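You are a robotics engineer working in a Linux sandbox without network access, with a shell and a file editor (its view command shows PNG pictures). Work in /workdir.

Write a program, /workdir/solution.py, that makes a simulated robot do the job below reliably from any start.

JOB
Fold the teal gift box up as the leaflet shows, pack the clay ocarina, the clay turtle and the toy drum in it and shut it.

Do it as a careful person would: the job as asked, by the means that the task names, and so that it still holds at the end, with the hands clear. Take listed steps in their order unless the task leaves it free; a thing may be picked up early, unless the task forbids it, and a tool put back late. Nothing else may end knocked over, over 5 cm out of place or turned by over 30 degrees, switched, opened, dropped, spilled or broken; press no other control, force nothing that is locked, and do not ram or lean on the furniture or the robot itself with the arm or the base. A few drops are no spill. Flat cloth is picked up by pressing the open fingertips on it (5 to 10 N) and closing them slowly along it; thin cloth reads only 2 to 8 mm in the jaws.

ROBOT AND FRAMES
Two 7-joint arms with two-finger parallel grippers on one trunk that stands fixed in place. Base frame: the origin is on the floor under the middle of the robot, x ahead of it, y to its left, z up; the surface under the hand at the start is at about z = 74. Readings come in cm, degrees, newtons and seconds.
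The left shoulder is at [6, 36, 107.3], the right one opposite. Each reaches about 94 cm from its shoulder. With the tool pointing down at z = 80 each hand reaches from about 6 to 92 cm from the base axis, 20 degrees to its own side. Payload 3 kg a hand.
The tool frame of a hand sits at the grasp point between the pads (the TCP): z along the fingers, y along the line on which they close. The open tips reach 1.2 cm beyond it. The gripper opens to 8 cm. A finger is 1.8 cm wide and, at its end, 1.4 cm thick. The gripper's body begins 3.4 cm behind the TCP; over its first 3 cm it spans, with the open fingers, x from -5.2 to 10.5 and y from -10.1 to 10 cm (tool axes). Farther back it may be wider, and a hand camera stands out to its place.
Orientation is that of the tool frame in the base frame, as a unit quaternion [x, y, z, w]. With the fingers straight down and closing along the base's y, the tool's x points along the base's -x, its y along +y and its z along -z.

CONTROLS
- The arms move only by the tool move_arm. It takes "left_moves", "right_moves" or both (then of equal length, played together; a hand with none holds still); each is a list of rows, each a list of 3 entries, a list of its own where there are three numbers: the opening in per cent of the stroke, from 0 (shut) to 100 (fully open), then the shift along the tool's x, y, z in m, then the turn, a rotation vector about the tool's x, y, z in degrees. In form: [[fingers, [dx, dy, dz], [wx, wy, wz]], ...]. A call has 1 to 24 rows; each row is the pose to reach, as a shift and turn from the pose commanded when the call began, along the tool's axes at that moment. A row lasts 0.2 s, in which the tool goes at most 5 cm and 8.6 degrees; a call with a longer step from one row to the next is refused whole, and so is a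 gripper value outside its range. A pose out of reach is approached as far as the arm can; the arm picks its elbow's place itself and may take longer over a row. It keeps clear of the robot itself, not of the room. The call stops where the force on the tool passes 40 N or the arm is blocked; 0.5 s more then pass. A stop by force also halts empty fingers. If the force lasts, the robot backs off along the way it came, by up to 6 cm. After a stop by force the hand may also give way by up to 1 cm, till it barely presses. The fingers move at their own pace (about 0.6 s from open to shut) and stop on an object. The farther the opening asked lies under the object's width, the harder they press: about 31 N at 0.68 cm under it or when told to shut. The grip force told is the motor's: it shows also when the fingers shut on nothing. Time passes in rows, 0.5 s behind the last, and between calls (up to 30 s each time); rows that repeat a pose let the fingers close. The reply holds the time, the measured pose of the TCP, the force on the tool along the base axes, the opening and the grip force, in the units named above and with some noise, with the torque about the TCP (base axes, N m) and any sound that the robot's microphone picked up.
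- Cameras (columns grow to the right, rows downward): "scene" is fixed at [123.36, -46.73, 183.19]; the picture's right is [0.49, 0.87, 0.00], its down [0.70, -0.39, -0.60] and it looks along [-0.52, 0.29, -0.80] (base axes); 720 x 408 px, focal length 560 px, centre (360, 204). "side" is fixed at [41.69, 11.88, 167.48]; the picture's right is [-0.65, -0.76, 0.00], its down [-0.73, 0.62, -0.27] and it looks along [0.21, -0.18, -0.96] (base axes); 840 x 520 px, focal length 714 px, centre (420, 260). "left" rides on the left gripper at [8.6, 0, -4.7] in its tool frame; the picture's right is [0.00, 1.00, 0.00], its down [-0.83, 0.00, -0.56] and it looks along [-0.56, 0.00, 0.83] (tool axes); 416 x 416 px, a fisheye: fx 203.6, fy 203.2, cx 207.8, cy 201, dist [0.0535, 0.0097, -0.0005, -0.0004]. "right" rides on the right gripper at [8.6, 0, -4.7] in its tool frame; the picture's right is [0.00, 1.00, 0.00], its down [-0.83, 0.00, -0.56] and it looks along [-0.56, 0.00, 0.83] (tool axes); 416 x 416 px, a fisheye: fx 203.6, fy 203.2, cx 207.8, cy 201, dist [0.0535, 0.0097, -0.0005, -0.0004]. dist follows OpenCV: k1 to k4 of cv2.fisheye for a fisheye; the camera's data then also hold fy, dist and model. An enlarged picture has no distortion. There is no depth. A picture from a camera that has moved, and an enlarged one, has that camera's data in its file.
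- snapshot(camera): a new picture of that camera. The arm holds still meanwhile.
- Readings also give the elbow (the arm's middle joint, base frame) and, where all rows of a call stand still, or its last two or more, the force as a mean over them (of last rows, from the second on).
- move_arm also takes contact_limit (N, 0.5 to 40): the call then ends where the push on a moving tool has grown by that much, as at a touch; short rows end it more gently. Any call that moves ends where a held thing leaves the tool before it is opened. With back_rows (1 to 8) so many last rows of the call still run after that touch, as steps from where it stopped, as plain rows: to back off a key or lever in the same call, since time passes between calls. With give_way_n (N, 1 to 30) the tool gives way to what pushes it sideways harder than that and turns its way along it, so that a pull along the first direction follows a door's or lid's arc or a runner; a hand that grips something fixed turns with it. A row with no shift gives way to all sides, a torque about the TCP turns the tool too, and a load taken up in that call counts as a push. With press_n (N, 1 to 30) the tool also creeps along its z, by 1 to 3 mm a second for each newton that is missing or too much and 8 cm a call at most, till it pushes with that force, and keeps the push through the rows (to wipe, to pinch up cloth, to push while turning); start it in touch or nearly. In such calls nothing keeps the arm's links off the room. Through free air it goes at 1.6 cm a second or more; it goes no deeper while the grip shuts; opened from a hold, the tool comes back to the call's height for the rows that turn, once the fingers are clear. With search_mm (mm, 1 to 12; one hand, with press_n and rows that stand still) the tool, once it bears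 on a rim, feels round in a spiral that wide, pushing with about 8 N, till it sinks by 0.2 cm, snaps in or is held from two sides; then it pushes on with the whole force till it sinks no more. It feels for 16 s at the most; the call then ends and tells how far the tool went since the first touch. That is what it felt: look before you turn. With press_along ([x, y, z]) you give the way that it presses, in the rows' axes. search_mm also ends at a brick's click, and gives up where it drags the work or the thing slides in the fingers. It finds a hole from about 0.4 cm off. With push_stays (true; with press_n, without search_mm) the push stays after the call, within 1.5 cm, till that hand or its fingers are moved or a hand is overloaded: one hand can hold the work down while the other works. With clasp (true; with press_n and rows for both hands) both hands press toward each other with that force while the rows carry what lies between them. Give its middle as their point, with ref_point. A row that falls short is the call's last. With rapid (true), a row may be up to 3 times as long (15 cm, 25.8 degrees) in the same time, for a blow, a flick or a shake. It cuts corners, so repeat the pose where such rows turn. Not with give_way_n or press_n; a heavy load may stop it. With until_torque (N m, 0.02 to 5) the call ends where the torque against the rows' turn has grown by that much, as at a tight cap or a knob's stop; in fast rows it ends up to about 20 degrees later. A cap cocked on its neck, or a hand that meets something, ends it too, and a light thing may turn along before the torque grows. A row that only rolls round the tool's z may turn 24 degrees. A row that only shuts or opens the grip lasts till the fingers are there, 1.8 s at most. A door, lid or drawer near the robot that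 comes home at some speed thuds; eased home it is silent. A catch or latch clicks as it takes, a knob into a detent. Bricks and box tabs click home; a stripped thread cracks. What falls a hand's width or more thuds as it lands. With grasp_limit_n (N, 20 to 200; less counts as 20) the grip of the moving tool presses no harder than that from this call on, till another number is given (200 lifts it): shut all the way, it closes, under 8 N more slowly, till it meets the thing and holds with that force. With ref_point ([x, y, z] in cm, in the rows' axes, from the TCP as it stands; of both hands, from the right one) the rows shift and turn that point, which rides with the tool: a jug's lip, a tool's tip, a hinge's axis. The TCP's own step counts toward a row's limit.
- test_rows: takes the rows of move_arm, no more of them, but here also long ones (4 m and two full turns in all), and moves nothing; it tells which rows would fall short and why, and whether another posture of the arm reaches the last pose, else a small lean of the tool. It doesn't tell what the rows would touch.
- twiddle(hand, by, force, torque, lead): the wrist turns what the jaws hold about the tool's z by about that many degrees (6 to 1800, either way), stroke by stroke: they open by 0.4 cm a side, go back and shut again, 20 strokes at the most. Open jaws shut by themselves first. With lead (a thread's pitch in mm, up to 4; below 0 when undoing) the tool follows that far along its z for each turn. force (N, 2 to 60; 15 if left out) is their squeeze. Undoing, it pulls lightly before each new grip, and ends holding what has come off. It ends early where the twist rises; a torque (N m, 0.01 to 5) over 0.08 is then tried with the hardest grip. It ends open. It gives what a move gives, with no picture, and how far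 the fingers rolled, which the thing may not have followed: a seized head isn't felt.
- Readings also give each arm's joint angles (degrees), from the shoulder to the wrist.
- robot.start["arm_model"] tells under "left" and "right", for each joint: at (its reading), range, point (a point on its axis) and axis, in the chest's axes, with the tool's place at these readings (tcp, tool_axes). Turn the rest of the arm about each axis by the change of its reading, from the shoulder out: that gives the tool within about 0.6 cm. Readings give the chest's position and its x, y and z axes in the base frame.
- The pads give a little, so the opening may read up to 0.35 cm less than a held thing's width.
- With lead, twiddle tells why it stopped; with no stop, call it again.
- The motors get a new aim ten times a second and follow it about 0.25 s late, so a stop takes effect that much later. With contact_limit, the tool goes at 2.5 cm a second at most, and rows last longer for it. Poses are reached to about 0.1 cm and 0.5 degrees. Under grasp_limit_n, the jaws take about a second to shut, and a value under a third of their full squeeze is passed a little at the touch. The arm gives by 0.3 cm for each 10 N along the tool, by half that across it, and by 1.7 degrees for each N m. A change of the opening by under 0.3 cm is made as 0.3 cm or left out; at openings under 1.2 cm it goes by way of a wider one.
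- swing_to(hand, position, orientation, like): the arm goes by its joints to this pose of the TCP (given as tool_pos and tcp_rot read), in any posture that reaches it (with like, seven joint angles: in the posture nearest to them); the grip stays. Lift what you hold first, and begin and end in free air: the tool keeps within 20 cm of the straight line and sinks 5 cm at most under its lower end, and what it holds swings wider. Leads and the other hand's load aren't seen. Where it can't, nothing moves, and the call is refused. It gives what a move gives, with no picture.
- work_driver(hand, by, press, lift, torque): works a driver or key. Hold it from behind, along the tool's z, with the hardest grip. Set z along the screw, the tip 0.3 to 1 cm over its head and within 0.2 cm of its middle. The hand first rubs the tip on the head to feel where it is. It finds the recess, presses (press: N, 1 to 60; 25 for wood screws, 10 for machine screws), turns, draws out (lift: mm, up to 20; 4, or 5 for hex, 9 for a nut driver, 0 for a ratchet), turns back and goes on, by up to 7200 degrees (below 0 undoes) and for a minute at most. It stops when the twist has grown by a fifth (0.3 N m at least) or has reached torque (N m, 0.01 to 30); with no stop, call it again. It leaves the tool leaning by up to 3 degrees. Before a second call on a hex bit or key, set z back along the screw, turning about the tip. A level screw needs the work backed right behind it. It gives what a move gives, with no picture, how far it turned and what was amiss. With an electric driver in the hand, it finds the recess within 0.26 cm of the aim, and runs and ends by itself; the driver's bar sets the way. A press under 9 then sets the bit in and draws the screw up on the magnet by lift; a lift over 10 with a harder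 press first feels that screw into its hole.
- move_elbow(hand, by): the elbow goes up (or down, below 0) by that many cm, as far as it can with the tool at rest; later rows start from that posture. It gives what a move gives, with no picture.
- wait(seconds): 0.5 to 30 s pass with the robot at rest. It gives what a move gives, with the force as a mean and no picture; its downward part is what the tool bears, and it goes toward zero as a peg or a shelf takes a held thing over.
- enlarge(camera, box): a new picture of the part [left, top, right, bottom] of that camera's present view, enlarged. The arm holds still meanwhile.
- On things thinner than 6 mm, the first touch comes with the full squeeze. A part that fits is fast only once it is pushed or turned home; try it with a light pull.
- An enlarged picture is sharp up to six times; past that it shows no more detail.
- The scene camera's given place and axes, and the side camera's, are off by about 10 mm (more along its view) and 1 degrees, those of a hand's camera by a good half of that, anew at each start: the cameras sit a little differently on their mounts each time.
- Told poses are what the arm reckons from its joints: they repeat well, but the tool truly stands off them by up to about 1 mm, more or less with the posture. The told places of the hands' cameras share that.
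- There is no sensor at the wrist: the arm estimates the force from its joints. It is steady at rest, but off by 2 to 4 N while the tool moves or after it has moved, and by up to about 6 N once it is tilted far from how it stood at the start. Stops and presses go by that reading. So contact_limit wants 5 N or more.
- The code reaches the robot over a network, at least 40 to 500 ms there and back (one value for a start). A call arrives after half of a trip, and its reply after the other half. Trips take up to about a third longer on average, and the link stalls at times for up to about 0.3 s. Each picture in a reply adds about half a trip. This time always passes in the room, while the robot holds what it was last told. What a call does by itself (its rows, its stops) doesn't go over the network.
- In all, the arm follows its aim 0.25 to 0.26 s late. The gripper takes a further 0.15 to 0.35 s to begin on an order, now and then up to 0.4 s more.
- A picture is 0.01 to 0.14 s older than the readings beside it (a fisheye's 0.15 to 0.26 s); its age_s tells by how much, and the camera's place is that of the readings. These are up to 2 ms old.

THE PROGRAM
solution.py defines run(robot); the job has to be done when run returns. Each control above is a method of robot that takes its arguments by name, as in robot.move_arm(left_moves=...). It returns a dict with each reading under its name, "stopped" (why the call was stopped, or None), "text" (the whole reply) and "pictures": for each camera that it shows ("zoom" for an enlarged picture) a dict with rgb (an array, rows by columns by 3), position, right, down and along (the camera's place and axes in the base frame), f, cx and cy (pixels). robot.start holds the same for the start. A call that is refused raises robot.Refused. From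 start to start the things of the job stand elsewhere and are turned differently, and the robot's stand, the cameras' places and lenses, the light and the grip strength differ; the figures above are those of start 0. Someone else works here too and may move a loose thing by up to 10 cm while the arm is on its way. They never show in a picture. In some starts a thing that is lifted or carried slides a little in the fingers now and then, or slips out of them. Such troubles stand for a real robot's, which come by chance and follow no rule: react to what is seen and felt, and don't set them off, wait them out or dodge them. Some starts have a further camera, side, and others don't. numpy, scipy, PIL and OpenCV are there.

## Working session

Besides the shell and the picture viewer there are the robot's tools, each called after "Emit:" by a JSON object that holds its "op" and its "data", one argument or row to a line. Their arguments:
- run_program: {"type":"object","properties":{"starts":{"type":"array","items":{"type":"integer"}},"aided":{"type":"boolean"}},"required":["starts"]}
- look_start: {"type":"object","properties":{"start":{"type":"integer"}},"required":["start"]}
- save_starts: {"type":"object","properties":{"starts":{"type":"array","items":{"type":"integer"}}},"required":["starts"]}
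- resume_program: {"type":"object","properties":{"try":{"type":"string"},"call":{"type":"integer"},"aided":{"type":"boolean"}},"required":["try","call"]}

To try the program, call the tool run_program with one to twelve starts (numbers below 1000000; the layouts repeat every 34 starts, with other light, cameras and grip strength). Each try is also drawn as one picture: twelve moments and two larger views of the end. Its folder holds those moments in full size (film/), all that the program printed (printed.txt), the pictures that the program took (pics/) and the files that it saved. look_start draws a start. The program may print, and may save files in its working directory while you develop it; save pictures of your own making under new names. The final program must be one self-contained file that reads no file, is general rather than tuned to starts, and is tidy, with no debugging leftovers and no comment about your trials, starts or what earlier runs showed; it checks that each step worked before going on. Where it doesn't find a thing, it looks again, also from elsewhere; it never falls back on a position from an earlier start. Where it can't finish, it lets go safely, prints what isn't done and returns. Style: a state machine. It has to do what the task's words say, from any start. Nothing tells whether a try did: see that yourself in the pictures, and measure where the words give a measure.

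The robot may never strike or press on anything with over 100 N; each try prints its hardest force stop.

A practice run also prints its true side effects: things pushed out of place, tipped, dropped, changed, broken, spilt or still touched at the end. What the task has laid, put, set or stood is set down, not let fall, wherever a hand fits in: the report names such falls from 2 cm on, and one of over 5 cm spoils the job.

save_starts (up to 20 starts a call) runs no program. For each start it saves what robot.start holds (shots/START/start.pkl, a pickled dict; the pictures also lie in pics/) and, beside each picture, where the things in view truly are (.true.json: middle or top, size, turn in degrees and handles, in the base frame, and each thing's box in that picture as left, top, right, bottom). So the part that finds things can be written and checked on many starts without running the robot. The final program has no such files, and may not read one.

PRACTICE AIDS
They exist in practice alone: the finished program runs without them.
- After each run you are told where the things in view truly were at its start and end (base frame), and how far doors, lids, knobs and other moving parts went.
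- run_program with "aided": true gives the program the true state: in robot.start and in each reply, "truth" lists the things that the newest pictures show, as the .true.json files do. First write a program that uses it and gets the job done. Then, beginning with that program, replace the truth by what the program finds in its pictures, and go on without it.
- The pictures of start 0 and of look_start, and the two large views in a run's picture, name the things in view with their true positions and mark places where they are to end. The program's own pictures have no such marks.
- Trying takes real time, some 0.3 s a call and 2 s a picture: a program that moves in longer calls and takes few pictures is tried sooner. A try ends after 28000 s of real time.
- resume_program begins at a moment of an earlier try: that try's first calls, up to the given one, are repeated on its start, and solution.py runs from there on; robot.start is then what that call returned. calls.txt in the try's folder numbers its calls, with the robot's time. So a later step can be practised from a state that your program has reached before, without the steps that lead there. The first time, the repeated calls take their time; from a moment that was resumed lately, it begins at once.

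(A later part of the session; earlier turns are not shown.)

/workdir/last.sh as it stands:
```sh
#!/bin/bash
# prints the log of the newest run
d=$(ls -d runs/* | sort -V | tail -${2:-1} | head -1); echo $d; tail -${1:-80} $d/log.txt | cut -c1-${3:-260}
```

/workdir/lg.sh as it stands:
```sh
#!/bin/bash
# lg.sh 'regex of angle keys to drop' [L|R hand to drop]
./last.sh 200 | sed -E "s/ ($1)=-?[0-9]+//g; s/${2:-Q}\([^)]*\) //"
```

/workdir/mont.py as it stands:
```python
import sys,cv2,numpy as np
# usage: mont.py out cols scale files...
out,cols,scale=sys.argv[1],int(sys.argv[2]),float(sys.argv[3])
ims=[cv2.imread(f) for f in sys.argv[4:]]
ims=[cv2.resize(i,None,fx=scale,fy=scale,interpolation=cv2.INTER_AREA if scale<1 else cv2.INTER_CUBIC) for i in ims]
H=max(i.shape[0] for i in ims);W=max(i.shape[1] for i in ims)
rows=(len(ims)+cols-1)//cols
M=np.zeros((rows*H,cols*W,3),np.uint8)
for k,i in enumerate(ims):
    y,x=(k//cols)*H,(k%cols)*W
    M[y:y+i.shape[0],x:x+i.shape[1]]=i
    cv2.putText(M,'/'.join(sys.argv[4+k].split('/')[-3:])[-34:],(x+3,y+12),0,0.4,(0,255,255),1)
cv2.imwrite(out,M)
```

Emit:
{"op": "resume_program", "data": {
  "try": "022_start2",
  "call": 186,
  "aided": true
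}}

```text
start 2: the program ran to its end; ended at 464 s after 83 calls; force stops 0; side effects: none; picture: runs/028_start2/film.png
truly, at the start (base frame, cm): teal gift box middle [59.5, -3.9, 74.1], turned 91.0 degrees; clay ocarina middle [64.4, 14.5, 75.1], turned -19.0 degrees; teal gift box inside top [59.3, -3.9, 74.3], turned 91.0 degrees; clay turtle middle [65.9, 21.5, 75.1], turned 170.0 degrees; toy drum middle [43.8, 14.4, 75.1], turned 152.0 degrees; leaflet middle [59.8, 38.0, 87.3], turned 5.0 degrees; teal gift box left back ear middle [50.0, -14.4, 74.1], turned to 0.0 degrees (shut 90.0, open 0.0); teal gift box left side middle [59.7, -14.1, 74.1], turned to -0.0 degrees (shut 90.0, open 0.0); teal gift box back wall middle [49.7, -4.2, 74.1], turned to -0.0 degrees (shut 90.0, open 0.0); teal gift box left lid wing middle [40.5, -13.5, 74.1], turned to 0.0 degrees (shut 90.0, open 0.0); teal gift box lid middle [40.5, -4.4, 74.1], turned to 0.0 degrees (shut 90.0, open 0.0); teal gift box left front ear middle [69.5, -13.9, 74.1], turned to -0.0 degrees (shut 90.0, open 0.0); teal gift box right back ear middle [49.5, 6.0, 74.1], turned to 0.0 degrees (shut 90.0, open 0.0); teal gift box front wall middle [69.2, -3.7, 74.1], turned to -0.0 degrees (shut 90.0, open 0.0); teal gift box lid flap middle [31.8, -4.6, 74.1], turned to 0.0 degrees (shut 90.0, open 0.0); teal gift box right lid wing middle [40.0, 4.7, 74.1], turned to 0.0 degrees (shut 90.0, open 0.0)
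truly, at the end (base frame, cm): teal gift box middle [56.4, -3.8, 74.2], turned 91.0 degrees; clay ocarina middle [64.4, 14.5, 75.1], turned -19.0 degrees; teal gift box inside top [56.3, -3.8, 74.3], turned 91.0 degrees; clay turtle middle [65.9, 21.5, 75.1], turned 170.0 degrees; toy drum middle [43.8, 14.4, 75.1], turned 152.0 degrees; teal gift box right lid wing middle [37.1, 2.8, 76.1], turned to 97.4 degrees (shut 90.0, open 0.0); teal gift box right back ear middle [49.2, 0.9, 76.7], turned to 83.2 degrees (shut 90.0, open 0.0); teal gift box right side middle [56.3, 3.9, 76.7], turned to 89.1 degrees (shut 90.0, open 0.0); teal gift box left side middle [56.6, -11.4, 76.7], turned to 91.2 degrees (shut 90.0, open 0.0); teal gift box left back ear middle [49.3, -8.7, 76.6], turned to 81.8 degrees (shut 90.0, open 0.0); teal gift box back wall middle [46.7, -4.0, 74.2], turned to 0.0 degrees (shut 90.0, open 0.0); teal gift box lid middle [37.5, -4.1, 74.2], turned to -0.0 degrees (shut 90.0, open 0.0); teal gift box left lid wing middle [37.3, -11.1, 76.1], turned to 97.5 degrees (shut 90.0, open 0.0); teal gift box lid flap middle [28.8, -4.3, 74.2], turned to 0.2 degrees (shut 90.0, open 0.0); leaflet middle [59.8, 38.0, 87.3], turned 5.0 degrees; teal gift box right front ear middle [63.2, 1.1, 76.7], turned to 89.6 degrees (shut 90.0, open 0.0)
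truly, parts that move: teal gift box left back ear turns from 90 (shut) to 0 (open) degrees: 0 at the start, 0 to 82.9 on the way, 81.8 at the end; teal gift box left side turns from 90 (shut) to 0 (open) degrees: -0 at the start, -0 to 91.2 on the way, 91.2 at the end; teal gift box back wall turns from 90 (shut) to 0 (open) degrees: -0 at the start, -0.4 to -0 on the way, 0 at the end; teal gift box left lid wing turns from 90 (shut) to 0 (open) degrees: 0 at the start, 0 to 172 on the way, 97.5 at the end; teal gift box lid turns from 90 (shut) to 0 (open) degrees: 0 at the start, -0.1 to 0.1 on the way, -0 at the end; teal gift box left front ear turns from 90 (shut) to 0 (open) degrees: -0 at the start, -0 to 89.6 on the way, 89.6 at the end; teal gift box right back ear turns from 90 (shut) to 0 (open) degrees: 0 at the start, 0 to 83.2 on the way, 83.2 at the end; teal gift box front wall turns from 90 (shut) to 0 (open) degrees: -0 at the start, -0 to 89.4 on the way, 89.4 at the end
```

```bash
cd /workdir; ./lg.sh 'lbe|rbe|iw|lfe|rfe|ls|rs|wt|fw'; d=$(ls -d runs/* | tail -1); python3 mont.py v/a.png 2 0.7 $(ls $d/pics/*zoom.png | tail -2); tail -1 $d/calls.txt
```

```text
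runs/028_start2
held 0.43 t297 L(17.90 8.04 14.04|-3 0 1|0.0) R(-4.37 16.80 0.39|-1 5 25|4.0) box 56.3 -3.8 74.2 91.0 0 rlw=1
edge t302 L(4.42 31.65 0.01|-2 -1 -1|0.0) R(-4.38 16.80 0.39|-1 5 26|4.0) box 56.3 -3.8 74.2 91.0 0 rlw=1
lifted t307 L(4.39 30.06 2.70|-3 1 0|0.0) R(-4.37 16.80 0.39|-1 5 25|4.0) box 56.3 -3.8 74.2 91.0 0 rlw=1
let go t308 L(4.41 32.57 1.97|-2 1 -0|0.0) R(-4.37 16.80 0.39|-1 5 25|4.0) box 56.3 -3.8 74.2 91.0 0 rlw=1
c60 t312 L(4.36 29.10 2.43|-3 -1 0|0.0) R(-4.37 16.80 0.39|-1 5 25|4.0) box 56.3 -3.8 74.2 91.0 0 rlw=1
c100 t314 L(4.39 26.90 3.05|-2 -1 -0|0.0) R(-4.37 16.79 0.39|-1 5 26|4.0) box 56.3 -3.7 74.2 91.0 0 rlw=1
off t317 L(4.42 29.97 7.82|-3 -0 0|0.0) R(-4.37 16.79 0.39|-1 5 26|4.0) box 56.3 -3.7 74.2 91.0 0 rlw=1
top 5.50 t327 L(4.36 29.89 7.79|-3 -1 -0|0.0) R(-10.63 -6.67 5.38|-0 1 13|8.0) box 56.2 -3.8 74.2 91.0 1 rlw=1
gripped t336 L(2.92 26.00 1.57|-2 1 0|0.0) R(-10.61 -6.70 5.36|-1 1 14|8.0) box 56.3 -3.8 74.2 91.0 1 rlw=1
c20 t338 L(2.95 24.20 9.13|-1 1 -1|0.0) R(-10.60 -6.70 5.36|-1 1 14|8.0) box 56.3 -3.8 74.2 91.0 0 rlw=1
c50 t342 L(2.99 17.96 16.45|-1 1 -1|0.0) R(-10.60 -6.70 5.36|-1 1 14|8.0) box 56.3 -3.8 74.2 91.0 0 rlw=1
c92 t347 L(2.93 5.28 19.72|-0 -0 0|0.0) R(-10.60 -6.70 5.36|-1 1 15|8.0) box 56.3 -3.8 74.2 91.0 0
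down t350 L(3.01 22.98 11.32|-2 1 1|0.0) R(-10.63 -6.72 5.37|1 0 15|8.0) box 56.3 -3.8 74.2 91.0 0 rlw=1
released t352 L(2.98 21.95 17.22|-0 -1 -1|7.0) R(-10.63 -6.72 5.37|0 1 16|8.0) box 56.3 -3.8 74.2 91.0 0 rlw=1
free t358 L(16.06 23.88 15.92|-2 -0 0|0.0) R(-12.01 8.10 17.37|-0 -1 0|4.0) box 56.2 -3.8 74.2 91.0 0 rlw=1
held 0.65 t365 L(16.00 23.90 15.92|-1 -0 -0|0.0) R(-4.30 16.62 0.43|-1 2 25|4.0) box 56.1 -4.0 74.2 90.0 0 rlw=1
c60 t371 L(4.39 29.25 2.52|-2 0 -1|0.0) R(-4.29 16.62 0.42|0 3 25|4.0) box 56.1 -4.0 74.2 90.0 0 rlw=1
c165 t376 L(4.35 24.54 1.05|-1 1 0|0.0) R(-4.29 16.62 0.42|1 3 26|4.0) box 56.1 -4.0 74.2 90.0 0 rlw=1
press t377 L(4.35 24.54 0.31|2 2 15|0.0) R(-4.29 16.62 0.42|0 3 26|4.0) box 56.1 -4.0 74.1 90.0 0 rlw=1
off t383 L(4.49 28.48 8.37|-1 0 2|0.0) R(-4.29 16.61 0.42|-0 4 25|4.0) box 56.1 -4.0 74.2 90.0 0 rlw=1
held 0.43 t388 L(4.36 19.09 0.38|3 4 23|3.9) R(-4.28 16.61 0.42|-1 1 25|4.0) box 56.1 -4.0 74.1 90.0 0 rlw=1
edge t396 L(4.36 19.09 0.38|4 5 24|3.9) R(-12.70 20.22 0.06|-3 -0 0|0.0) box 56.1 -4.0 74.2 90.0 0 rlw=1
lifted t400 L(4.36 19.09 0.38|4 4 24|3.9) R(-11.35 20.23 2.75|-6 -1 1|0.0) box 56.1 -4.0 74.2 90.0 0 llw=44 rlw=1
let go t402 L(4.36 19.09 0.38|3 4 22|3.9) R(-13.67 20.22 2.01|2 -1 -0|0.0) box 56.1 -4.0 74.2 90.0 0 llw=18 rlw=1
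c60 t408 L(4.36 19.09 0.38|4 5 24|3.9) R(-9.99 20.23 2.68|-4 -0 3|0.0) box 56.1 -4.0 74.2 90.0 0 llw=61 rlw=1
c165 t413 L(4.36 19.06 0.39|4 5 24|3.9) R(-5.21 20.15 0.96|0 -1 4|0.0) box 56.1 -4.0 74.2 90.0 0 llw=163 rlw=1
press t414 L(4.36 19.05 0.39|4 5 24|3.9) R(-5.13 20.16 0.54|2 -3 12|0.0) box 56.1 -4.0 74.2 90.0 0 llw=172 rlw=1
off t420 L(4.35 19.06 0.39|4 4 24|3.9) R(-9.40 20.25 8.59|1 -0 -1|0.0) box 56.1 -4.0 74.2 90.0 0 llw=98 rlw=1
held 0.44 t426 L(4.35 19.04 0.39|3 4 24|3.9) R(-4.50 18.99 0.39|-5 2 24|4.0) box 56.1 -4.0 74.2 90.0 0 llw=98 rlw=1
edge t433 L(12.94 20.24 0.06|1 0 -0|0.0) R(-4.50 18.99 0.39|-4 2 25|4.0) box 56.1 -4.0 74.2 90.0 0 llw=98 rlw=1
lifted t437 L(11.60 20.26 2.76|7 3 2|0.0) R(-4.50 18.99 0.39|-5 2 25|4.0) box 56.1 -4.0 74.2 90.0 0 llw=98 rlw=46
let go t438 L(13.92 20.14 2.01|-3 0 -0|0.0) R(-4.50 18.99 0.39|-6 3 26|4.0) box 56.1 -4.0 74.2 90.0 0 llw=98 rlw=18
c60 t445 L(10.24 20.29 2.67|4 -2 2|0.0) R(-4.49 18.99 0.39|-5 2 24|4.0) box 56.1 -4.0 74.2 90.0 0 llw=98 rlw=61
c165 t450 L(5.42 20.25 1.09|-1 1 3|0.0) R(-4.49 18.98 0.39|-4 2 25|4.0) box 56.1 -4.0 74.2 90.0 0 llw=98 rlw=161
press t451 L(5.29 20.25 0.55|-2 2 12|0.0) R(-4.49 18.98 0.39|-4 2 24|4.0) box 56.1 -4.0 74.2 90.0 0 llw=98 rlw=172
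off t457 L(9.74 20.16 8.55|-1 0 -1|0.0) R(-4.49 18.98 0.39|-5 1 24|4.0) box 56.1 -4.0 74.2 90.0 0 llw=98 rlw=97
end t463 L(19.92 13.84 13.94|-3 1 0|0.0) R(-19.99 8.06 19.98|2 0 -1|0.0) box 56.4 -3.8 74.2 91.0 0 llw=98 rlw=97
269 463.8 s enlarge
```

```bash
cd /workdir && ls && cat dev/lib1.py
```

```text
dev
geo0.py
last.sh
lg.sh
mont.py
pics
runs
shots
show0.py
solution.py
start0
v
import numpy as np, json, cv2
from scipy.spatial.transform import Rotation as Rot
np.set_printoptions(precision=2, suppress=True, linewidth=200)
def rz(a): return Rot.from_euler('z',a,degrees=True).as_matrix()
def V(*a): return np.array(a,float)
def sind(a): return np.sin(np.radians(a))
def cosd(a): return np.cos(np.radians(a))
LOG=open('log.txt','w',buffering=1)
def print(*a): LOG.write(' '.join(str(x) for x in a)+'\n')
HANDS=('left','right'); SG={'left':1,'right':-1}
class Bot:
    """experiment helper; work frame (U to the robot's left, Y to the lid, Z up)"""
    def __init__(s,robot):
        s.r=robot; s.last=robot.start; s.cmd={}; s.op={}; s.truth={}; s.unsure={}; s.cams=dict(robot.start.get('pictures') or {})
        for h in HANDS:
            s.cmd[h]=s.meas(h); s.op[h]=min(8.0,s.last[h+'_opening'])
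        s.take(robot.start)
        if 'scene' not in s.cams or 'box' not in s.truth: s.cams['scene']=s.snap('scene')
        s.frame()
    def meas(s,h): return V(*s.last[h+'_tool_pos']),Rot.from_quat(s.last[h+'_tcp_rot']).as_matrix()
    def force(s,h): return V(*s.last[h+'_contact_force'])
    def take(s,r):
        if 'left_tool_pos' in r: s.last=r
        s.fresh=set()
        for t in r.get('truth',[]):
            n=t['name'].replace('teal gift box ','').replace('teal gift ',''); s.truth[n]=t; s.fresh.add(n)
        return r
    def angles(s): return {n:t['now'] for n,t in s.truth.items() if 'now' in t and n in s.fresh and abs(t['now'])>0.5}
    def snap(s,c): return s.take(s.r.snapshot(camera=c))['pictures'][c]
    def zoom(s,c,box): return s.take(s.r.enlarge(camera=c,box=[int(round(b)) for b in box]))['pictures']['zoom']
    def zoom_at(s,c,p,size):
        if c not in s.cams: s.cams[c]=s.snap(c)
        cam=s.cams[c]; d=s.W(*p)-cam['position']; z=d@cam['along']
        u=cam['cx']+cam['f']*(d@cam['right'])/z; v=cam['cy']+cam['f']*(d@cam['down'])/z
        H,W=cam['rgb'].shape[:2]; hw=size/2*cam['f']/z; hh=hw*H/W
        u=np.clip(u,hw,W-hw); v=np.clip(v,hh,H-hh)
        return s.zoom(c,[u-hw,v-hh,u+hw,v+hh])
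    def frame(s):
        b=s.truth['box']; F=rz(b['yaw'])
        if F[1,0]<0: F[:,0]*=-1
        s.c,s.F=V(b['centre'][0],b['centre'][1],74.0),F
    def W(s,*p): return s.c+s.F@V(*p)
    def R(s,head,lu=0,ly=0):
        """tool x toward heading `head` (0=+U, 90=+Y); top of the hand leans by lu toward +U and ly toward +Y"""
        T=Rot.from_rotvec(np.radians([-ly,lu,0])).as_matrix()
        x=s.F@T@V(cosd(head),sind(head),0); z=s.F@T@V(0,0,-1)
        return np.c_[x,np.cross(z,x),z]
    def P(s,p,head,lu=0,ly=0,o=0,off=(0,0)):
        """pose whose tip plane point (offset `off` = (dU,dY) from the middle, riding with the lean) is at p"""
        R=s.R(head,lu,ly); T=Rot.from_rotvec(np.radians([-ly,lu,0])).as_matrix()
        return (s.W(*p)-s.F@T@V(off[0],off[1],-1.25),R,o)
    def tip(s,h):
        p,R=s.meas(h); return (p+R[:,2]*1.25-s.c)@s.F
    def path(s,step=4.0,turn=7.5,**kw):
        ways={h:kw.pop(h) for h in HANDS if h in kw}
        n=len(next(iter(ways.values())))
        rows={h:[] for h in ways}; cur={h:(s.cmd[h][0],s.cmd[h][1],s.op[h]) for h in ways}
        for i in range(n):
            k=1; tg={}
            for h in ways:
                w=ways[h][i]; w=[c if x is None else x for x,c in zip(list(w)+[None]*(3-len(w)),cur[h])]
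                tg[h]=(V(*w[0]),w[1],w[2])
                k=max(k,int(np.ceil(np.linalg.norm(tg[h][0]-cur[h][0])/step-1e-6)),int(np.ceil(np.degrees(Rot.from_matrix(cur[h][1].T@tg[h][1]).magnitude())/turn-1e-6)))
            for h in ways:
                rv=Rot.from_matrix(cur[h][1].T@tg[h][1]).as_rotvec()
                for j in range(1,k+1):
                    t=j/k
                    rows[h].append((cur[h][0]+(tg[h][0]-cur[h][0])*t,cur[h][1]@Rot.from_rotvec(rv*t).as_matrix(),cur[h][2]+(tg[h][2]-cur[h][2])*t))
                cur[h]=tg[h]
        N=len(next(iter(rows.values())))
        for a in range(0,N,24):
            args={}; p00={h:s.cmd[h][0] for h in rows}
            for h in rows:
                p0,R0=s.cmd[h]
                args[h+'_moves']=[[float(np.clip(o/8*100,0,100)),(R0.T@(p-p0)/100).tolist(),np.degrees(Rot.from_matrix(R0.T@R).as_rotvec()).tolist()] for p,R,o in rows[h][a:a+24]]
            r=s.take(s.r.move_arm(**args,**kw))
            for h in rows:
                p,R,o=rows[h][a:a+24][-1]; s.op[h]=o
                if r['stopped'] or 'press_n' in kw or h+' hand out of reach' in r['text']:
                    soft='press_n' in kw or 'as much' in (r['stopped'] or '')
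                    keep=soft and Rot.from_matrix(R.T@s.meas(h)[1]).magnitude()<0.03
                    s.cmd[h]=(s.meas(h)[0],R if keep else s.meas(h)[1]); s.unsure[h]=True
                else:
                    s.cmd[h]=(p,R)
                    if s.unsure.get(h) and np.linalg.norm(s.force(h))<4 and np.linalg.norm(p-p00[h])>1:
                        s.cmd[h]=(s.meas(h)[0],R); s.unsure[h]=False
                e=np.linalg.norm(s.meas(h)[0]-s.cmd[h][0])
                if e>0.6: print('  SHORT',h,'%.2f'%e)
            ex=[l for l in r['text'].split('\n') if not l.startswith(('time_s','left_','right_','chest','left joints','right joints','stopped in','stops so far')) and l.strip()]
            if ex and not r['stopped'] and 'press_n' not in kw: print('  TEXT',str(ex)[:260])
            if r['stopped']:
                if 'as much' not in r['stopped']: print('STOP',r['stopped'][:170])
                return r
        return r
    def go(s,h,*poses,**kw): return s.path(**{h:list(poses)},**kw)
    def both(s,fn,params,**kw): return s.path(**{h:[fn(SG[h],a) for a in params] for h in HANDS},**kw)
    def up(s,h,d,o=None): return (s.cmd[h][0]+V(0,0,d),None,o)
    def press(s,h,n,stay=True):
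        return s.path(**{h:[(None,)]*4},press_n=n,push_stays=stay,press_along=(s.cmd[h][1].T@V(0,0,-1)).tolist())
    def log(s,tag=''):
        b=s.truth.get('box',{})
        f=lambda v:' '.join('%.2f'%x for x in v); g=lambda v:' '.join('%.0f'%x for x in v)
        print(tag,'t%.0f'%s.last['time_s'],*['%s(%s|%s|%.1f)'%(h[0].upper(),f(s.tip(h)),g(s.force(h)@s.F),s.last[h+'_opening']) for h in HANDS],'box',*b.get('centre'),b.get('yaw'),b.get('tilt',''),' '.join('%s=%.0f'%(''.join(w[0] for w in n.split()),a) for n,a in sorted(s.angles().items())))
    def hold(s,h,pose,n=15):
        p,R,o=pose
        s.go(h,(p+V(0,0,0.5),R,o)); s.go(h,(p-V(0,0,0.8),R,o),contact_limit=5,step=0.3); z=s.tip(h)[2]
        s.press(h,n); return z
    def look(s,p=(0,0,3),size=42,side=True):
        s.zoom_at('scene',p,size)
        if side: s.zoom_at('side',p,size)
OTHER={'left':'right','right':'left'}
def Q(B,p,head,lean=0,roll=0,o=0,off=0):
    """lean: about the closing axis, top toward the camera; roll: about the heading, top toward head+90; off: point along head+90 on the tip plane"""
    T=rz(head)@Rot.from_euler('x',-roll,degrees=True).as_matrix()@Rot.from_euler('y',lean,degrees=True).as_matrix()
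    x=B.F@T[:,0]; z=-B.F@T[:,2]
    return (B.W(*p)-B.F@T@V(0,off,-1.25),np.c_[x,np.cross(z,x),z],o)
Bot.Q=Q
```

```bash
cd /workdir && for f in f2 f3 f5 f6 f7; do echo "=== $f"; cat dev/$f.py; done
```

```text
=== f2
def slide(B):
    P=B.P
    B.path(left=[B.up('left',4),P((20,0,20),90)],right=[B.up('right',4),P((0,0,15),90,o=8)])
    B.go('right',P((0,0,1),90,o=8)); B.go('right',P((0,0,-0.5),90,o=8),contact_limit=5,step=0.3)
    B.press('right',8,False)
    p,R=B.cmd['right']
    B.path(right=[(p+V(-4.4,0,0),rz(-1.3)@R,8)],step=0.5,press_n=8)
    B.go('right',B.up('right',3)); B.frame(); B.log('slid')
def start_panel(B,h,hinge,length,y,hold_u,top=54,hy=None):
    P=B.P; s=SG[h]; g=OTHER[h]; hy=y if hy is None else hy
    H=lambda z:P((-s*hold_u,hy,z),90+90*s,-s*8,0,2)
    T=lambda u,z,roll=0:P((s*u,y,z),90,s*roll,0,0,(-s*1.25,0))
    B.path(**{h:[T(hinge+length+2,8),T(hinge+length+0.7,2)],g:[H(8),H(2)]})
    z=B.hold(g,H(0.4),18); B.log('held %.2f'%z)
    B.go(h,T(hinge+length+0.5,0.03))
    B.go(h,T(hinge+length-1,0.03),contact_limit=5,step=0.15); B.log('edge')
    e=abs(B.tip(h)[0])-1.25; hinge=e-length
    def A(a):
        r=length+np.interp(a,[0,30,70],[-0.25,-0.3,-0.6])
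        return T(hinge+r*cosd(a)+0.15*sind(a),0.18+r*sind(a)-0.15*cosd(a),np.interp(a,[10,50],[0,15]))
    B.go(h,A(0)); B.log('push')
    for a0,a1 in ((0,15),(15,30),(30,top)):
        B.go(h,*[A(a) for a in np.arange(a0+3,a1+1,3)]); B.log('a%d'%a1)
    B.go(h,T(hinge+length+0.5,3.5,15),T(hinge+length+2,8,5)); B.go(g,B.up(g,6)); B.log('let go'); B.frame()
def overfold(B,hinge,length,y,tops):
    P=B.P
    def S(s,u,z,off=0.9): return P((s*u,y,z),90-90*s,s*8,0,0,(-s*off,0))
    B.both(lambda s,a:S(s,*a),[(hinge+length+2,8),(hinge+length+0.5,1.2)])
    def C(s,a):
        r=np.interp(a,[20,50,90,150],[length-0.3,length-0.8,3.3,2.6])
        return S(s,hinge+r*cosd(a)+0.15*sind(a),0.15+r*sind(a)-0.15*cosd(a)-np.interp(a,[20,50,70],[0.6,0.4,0]),np.interp(a,[130,170],[0.9,0.7]))
    B.both(C,np.arange(20,61,5)); B.log('c60')
    B.both(C,np.arange(65,91,5)); B.log('c90')
    for top in tops:
        B.both(C,np.linspace(90,top,12)); B.log('c%d'%top)
        if top==tops[-1]: B.look((0,y,3))
        B.both(C,np.linspace(top,60,16)); B.log('back')
        if top!=tops[-1]: B.both(C,np.linspace(60,90,4))
    B.both(lambda s,a:S(s,*a),[(hinge+4,4),(hinge+6,12)]); B.log('end'); B.frame(); B.look((0,y,3))
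def run(robot):
    B=Bot(robot)
    slide(B)
    start_panel(B,'right',7.65,5.1,0,3.5)
    start_panel(B,'left',7.65,5.1,0,3.5)
    overfold(B,7.65,5.1,0,(130,150,160,170,178))
=== f3
def grip_side(B,g,y=0,z=2.6,roll=20):
    P=B.P; s=SG[g]
    G=lambda a,o,dz=0:P((s*(7.65+z*sind(a)),y,0.15+z*cosd(a)+dz),90,s*a,0,o)
    B.go(g,G(8,5,9),G(8,5),); B.go(g,G(8,0),G(8,0),grasp_limit_n=30); B.log('gripped')
    B.go(g,G(roll,0,-0.1),turn=4); B.log('rolled')
    return lambda:(B.go(g,G(8,0),turn=4),B.go(g,G(8,4)),B.go(g,G(8,4,8)))
def ear(B,h,e):
    P=B.P; s=SG[h]; z=2.6; lean=8
    def E(fi,fo,dz=0):
        fi=V(s*fi[0],e*fi[1]); fo=V(s*fo[0],e*fo[1]); m=(fi+fo)/2; d=(fo-fi)*e
        head=np.degrees(np.arctan2(d[1],d[0]))-90*s
        return P((m[0],m[1],z+dz),head,s*lean,0,np.linalg.norm(d)-1.3)
    way=[((5.9,3),(11,10.3)),((6.65,3),(9.3,10.3)),((6.65,2.5),(7,10.6)),((6.65,2),(5,10)),((6.4,0.5),(4.4,8.2)),((6,-2),(4.4,5.6)),((6,-3.5),(5.2,4.2)),((6,-4.5),(6,3.4))]
    B.go(h,E(*way[0],6),E(*way[0]))
    for i,w in enumerate(way[1:]):
        B.go(h,E(*w),step=0.8,turn=4); B.log('w%d'%(i+1))
    if e<0: B.look()
    B.go(h,*[E(*w) for w in way[-2:2:-1]],step=1.5); B.log('back')
    B.go(h,E(*way[3],5)); B.log('up')
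def run(robot):
    B=Bot(robot); P=B.P
    for h in ('right','left'):
        g=OTHER[h]; s=SG[h]
        B.go(h,P((s*14,0,12),90-90*s,s*15,0,0))
        B.go(g,P((-s*14,0,12),90,-s*8,0,5))
        release=grip_side(B,g)
        ear(B,h,1); ear(B,h,-1)
        B.go(h,P((s*16,0,12),90-90*s,s*15,0,0))
        release(); B.log('released'); B.frame()
    B.go('right',P((-18,0,14),90,0,0,0)); B.look()
=== f5
def run(robot):
    B=Bot(robot); P=B.P
    H=lambda z:P((2.5,16.5,z),90,6,6,5)
    def T(y,z,roll=0,o=0,u=0,lu=0): return P((u,y,z),180,lu,-roll,o,(0,o/2+1.25))
    B.path(left=[H(10),H(2)],right=[T(-19,12),T(-18.6,2)])
    B.hold('left',H(0.5),22); B.log('held')
    B.go('right',T(-18.3,0.0)); B.go('right',T(-17,0.0),contact_limit=5,step=0.15); B.log('edge')
    e=B.tip('right')[1]+1.25; d=e+17.72
    def A(psi):
        r=np.interp(psi,[0,36,66,100],[5.2,5.0,4.2,3.6])
        return T(d-12.45-r*cosd(psi)-0.15*sind(psi),0.15+r*sind(psi)-0.15*cosd(psi),np.interp(psi,[15,60,100],[0,15,10]))
    B.go('right',A(0)); B.log('push')
    for a0,a1 in ((0,36),(36,66),(66,99)):
        B.go('right',*[A(a) for a in np.arange(a0+3,a1+1,3)]); B.log('a%d'%a1)
    B.go('right',T(-17,4,10),T(-17,9)); B.log('free')
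    G=lambda y,z,o,ly=0:P((0,y+d,z),180,0,ly,o)
    B.go('right',G(-13.6,9,8),G(-13.6,2.4,8)); B.log('straddle')
    B.go('right',*[G(-12.6-(o/8),2.4,o) for o in np.arange(7.5,0.9,-0.5)]); B.log('closing')
    r=B.go('right',G(-12.6,2.4,0),G(-12.6,2.4,0),grasp_limit_n=30); B.log('grip %.0f'%r['right_grasp_force'])
    def C(th,o=0):
        ly=np.interp(th,[0,30,90],[0,10,15]); b=np.interp(th,[0,20,70,90],[0,0.25,0.25,0])
        return G(-7.16-5.11*cosd(th)-np.interp(th,[0,90],[0.33,0])+b+2.25*sind(ly),0.15+5.11*sind(th)+2.25*cosd(ly),o,ly)
    for a0,a1 in ((0,15),(15,30),(30,60),(60,87)):
        B.go('right',*[C(a) for a in np.arange(a0+3,a1+1,3)]); B.log('c%d'%a1)
    B.look((0,-6,4),36,False)
    B.go('right',*[G(-7-(o/2),7.6,o) for o in (1,2,3,4,5,6,7,8)],G(-11,13,8)); B.log('released')
    B.go('left',B.up('left',9)); B.go('right',G(-18,13,5.5)); B.log('up'); B.look()
=== f6
def run(robot):
    B=Bot(robot); P=B.P
    def H(o,dz=0,a=0): return P((7.65+(3.2+dz)*sind(a),4.0,3.3+dz),90,a,22,o)
    B.go('left',H(5,9,5),H(5,0,5)); r=B.go('left',H(0,0,2),H(0,0,2),grasp_limit_n=60); B.log('held %.0f'%r['left_grasp_force'])
    def T(y,z,o=4.6): return P((-3,y,z),180,-10,0,o,(0,o/2+1.25))
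    B.go('right',T(-15,12),T(-14,7.3))
    for y,z in ((-11,7.6),(-9,8),(-6,7.9),(-3.5,7),(-3,5.8),(-3,4.5),(-3.2,3.2),(-3.6,2.1)):
        B.go('right',T(y,z),step=0.5); B.log('%.1f %.1f'%(y,z))
    B.look((0,-6,4),36,False)
    for o in (3.6,2.8,2.0,1.6,1.2,0.8,0):
        r=B.go('right',P((-3,-6.83,2.1),180,-10,0,o),(None,),grasp_limit_n=30); B.log('o%.1f g%.0f'%(o,r['right_grasp_force']))
    B.go('right',(None,None,3),(None,)); B.log('open'); B.go('right',B.up('right',9))
    B.go('left',H(4,0,2),(None,)); B.go('left',H(4,9,2)); B.log('free')
    B.path(left=[P((18,8,14),90)],right=[P((-18,-4,14),90)]); B.look(); B.log('end')
=== f7
def run(robot):
    B=Bot(robot); P=B.P
    print(json.dumps([t for t in B.truth.values() if t['name'].endswith(('inner wall','wall top','box'))]))
    for u in (-4,4):
        T=lambda z:P((u,-6.7,z),90,0,0,0)
        B.go('right',T(12),T(6.2)); r=B.go('right',T(4.8),contact_limit=5,step=0.15); B.log('touch'); print(r['text'][-400:])
        for n in (6,12,20):
            r=B.press('right',n,False); B.log('press %d'%n); print([l for l in r['text'].split('\n') if not l.startswith(('left','right','chest'))])
        B.go('right',B.up('right',5)); B.log('up')
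    B.go('right',P((-18,-4,14),90)); B.look((0,-6,3),22); B.log('end')
```

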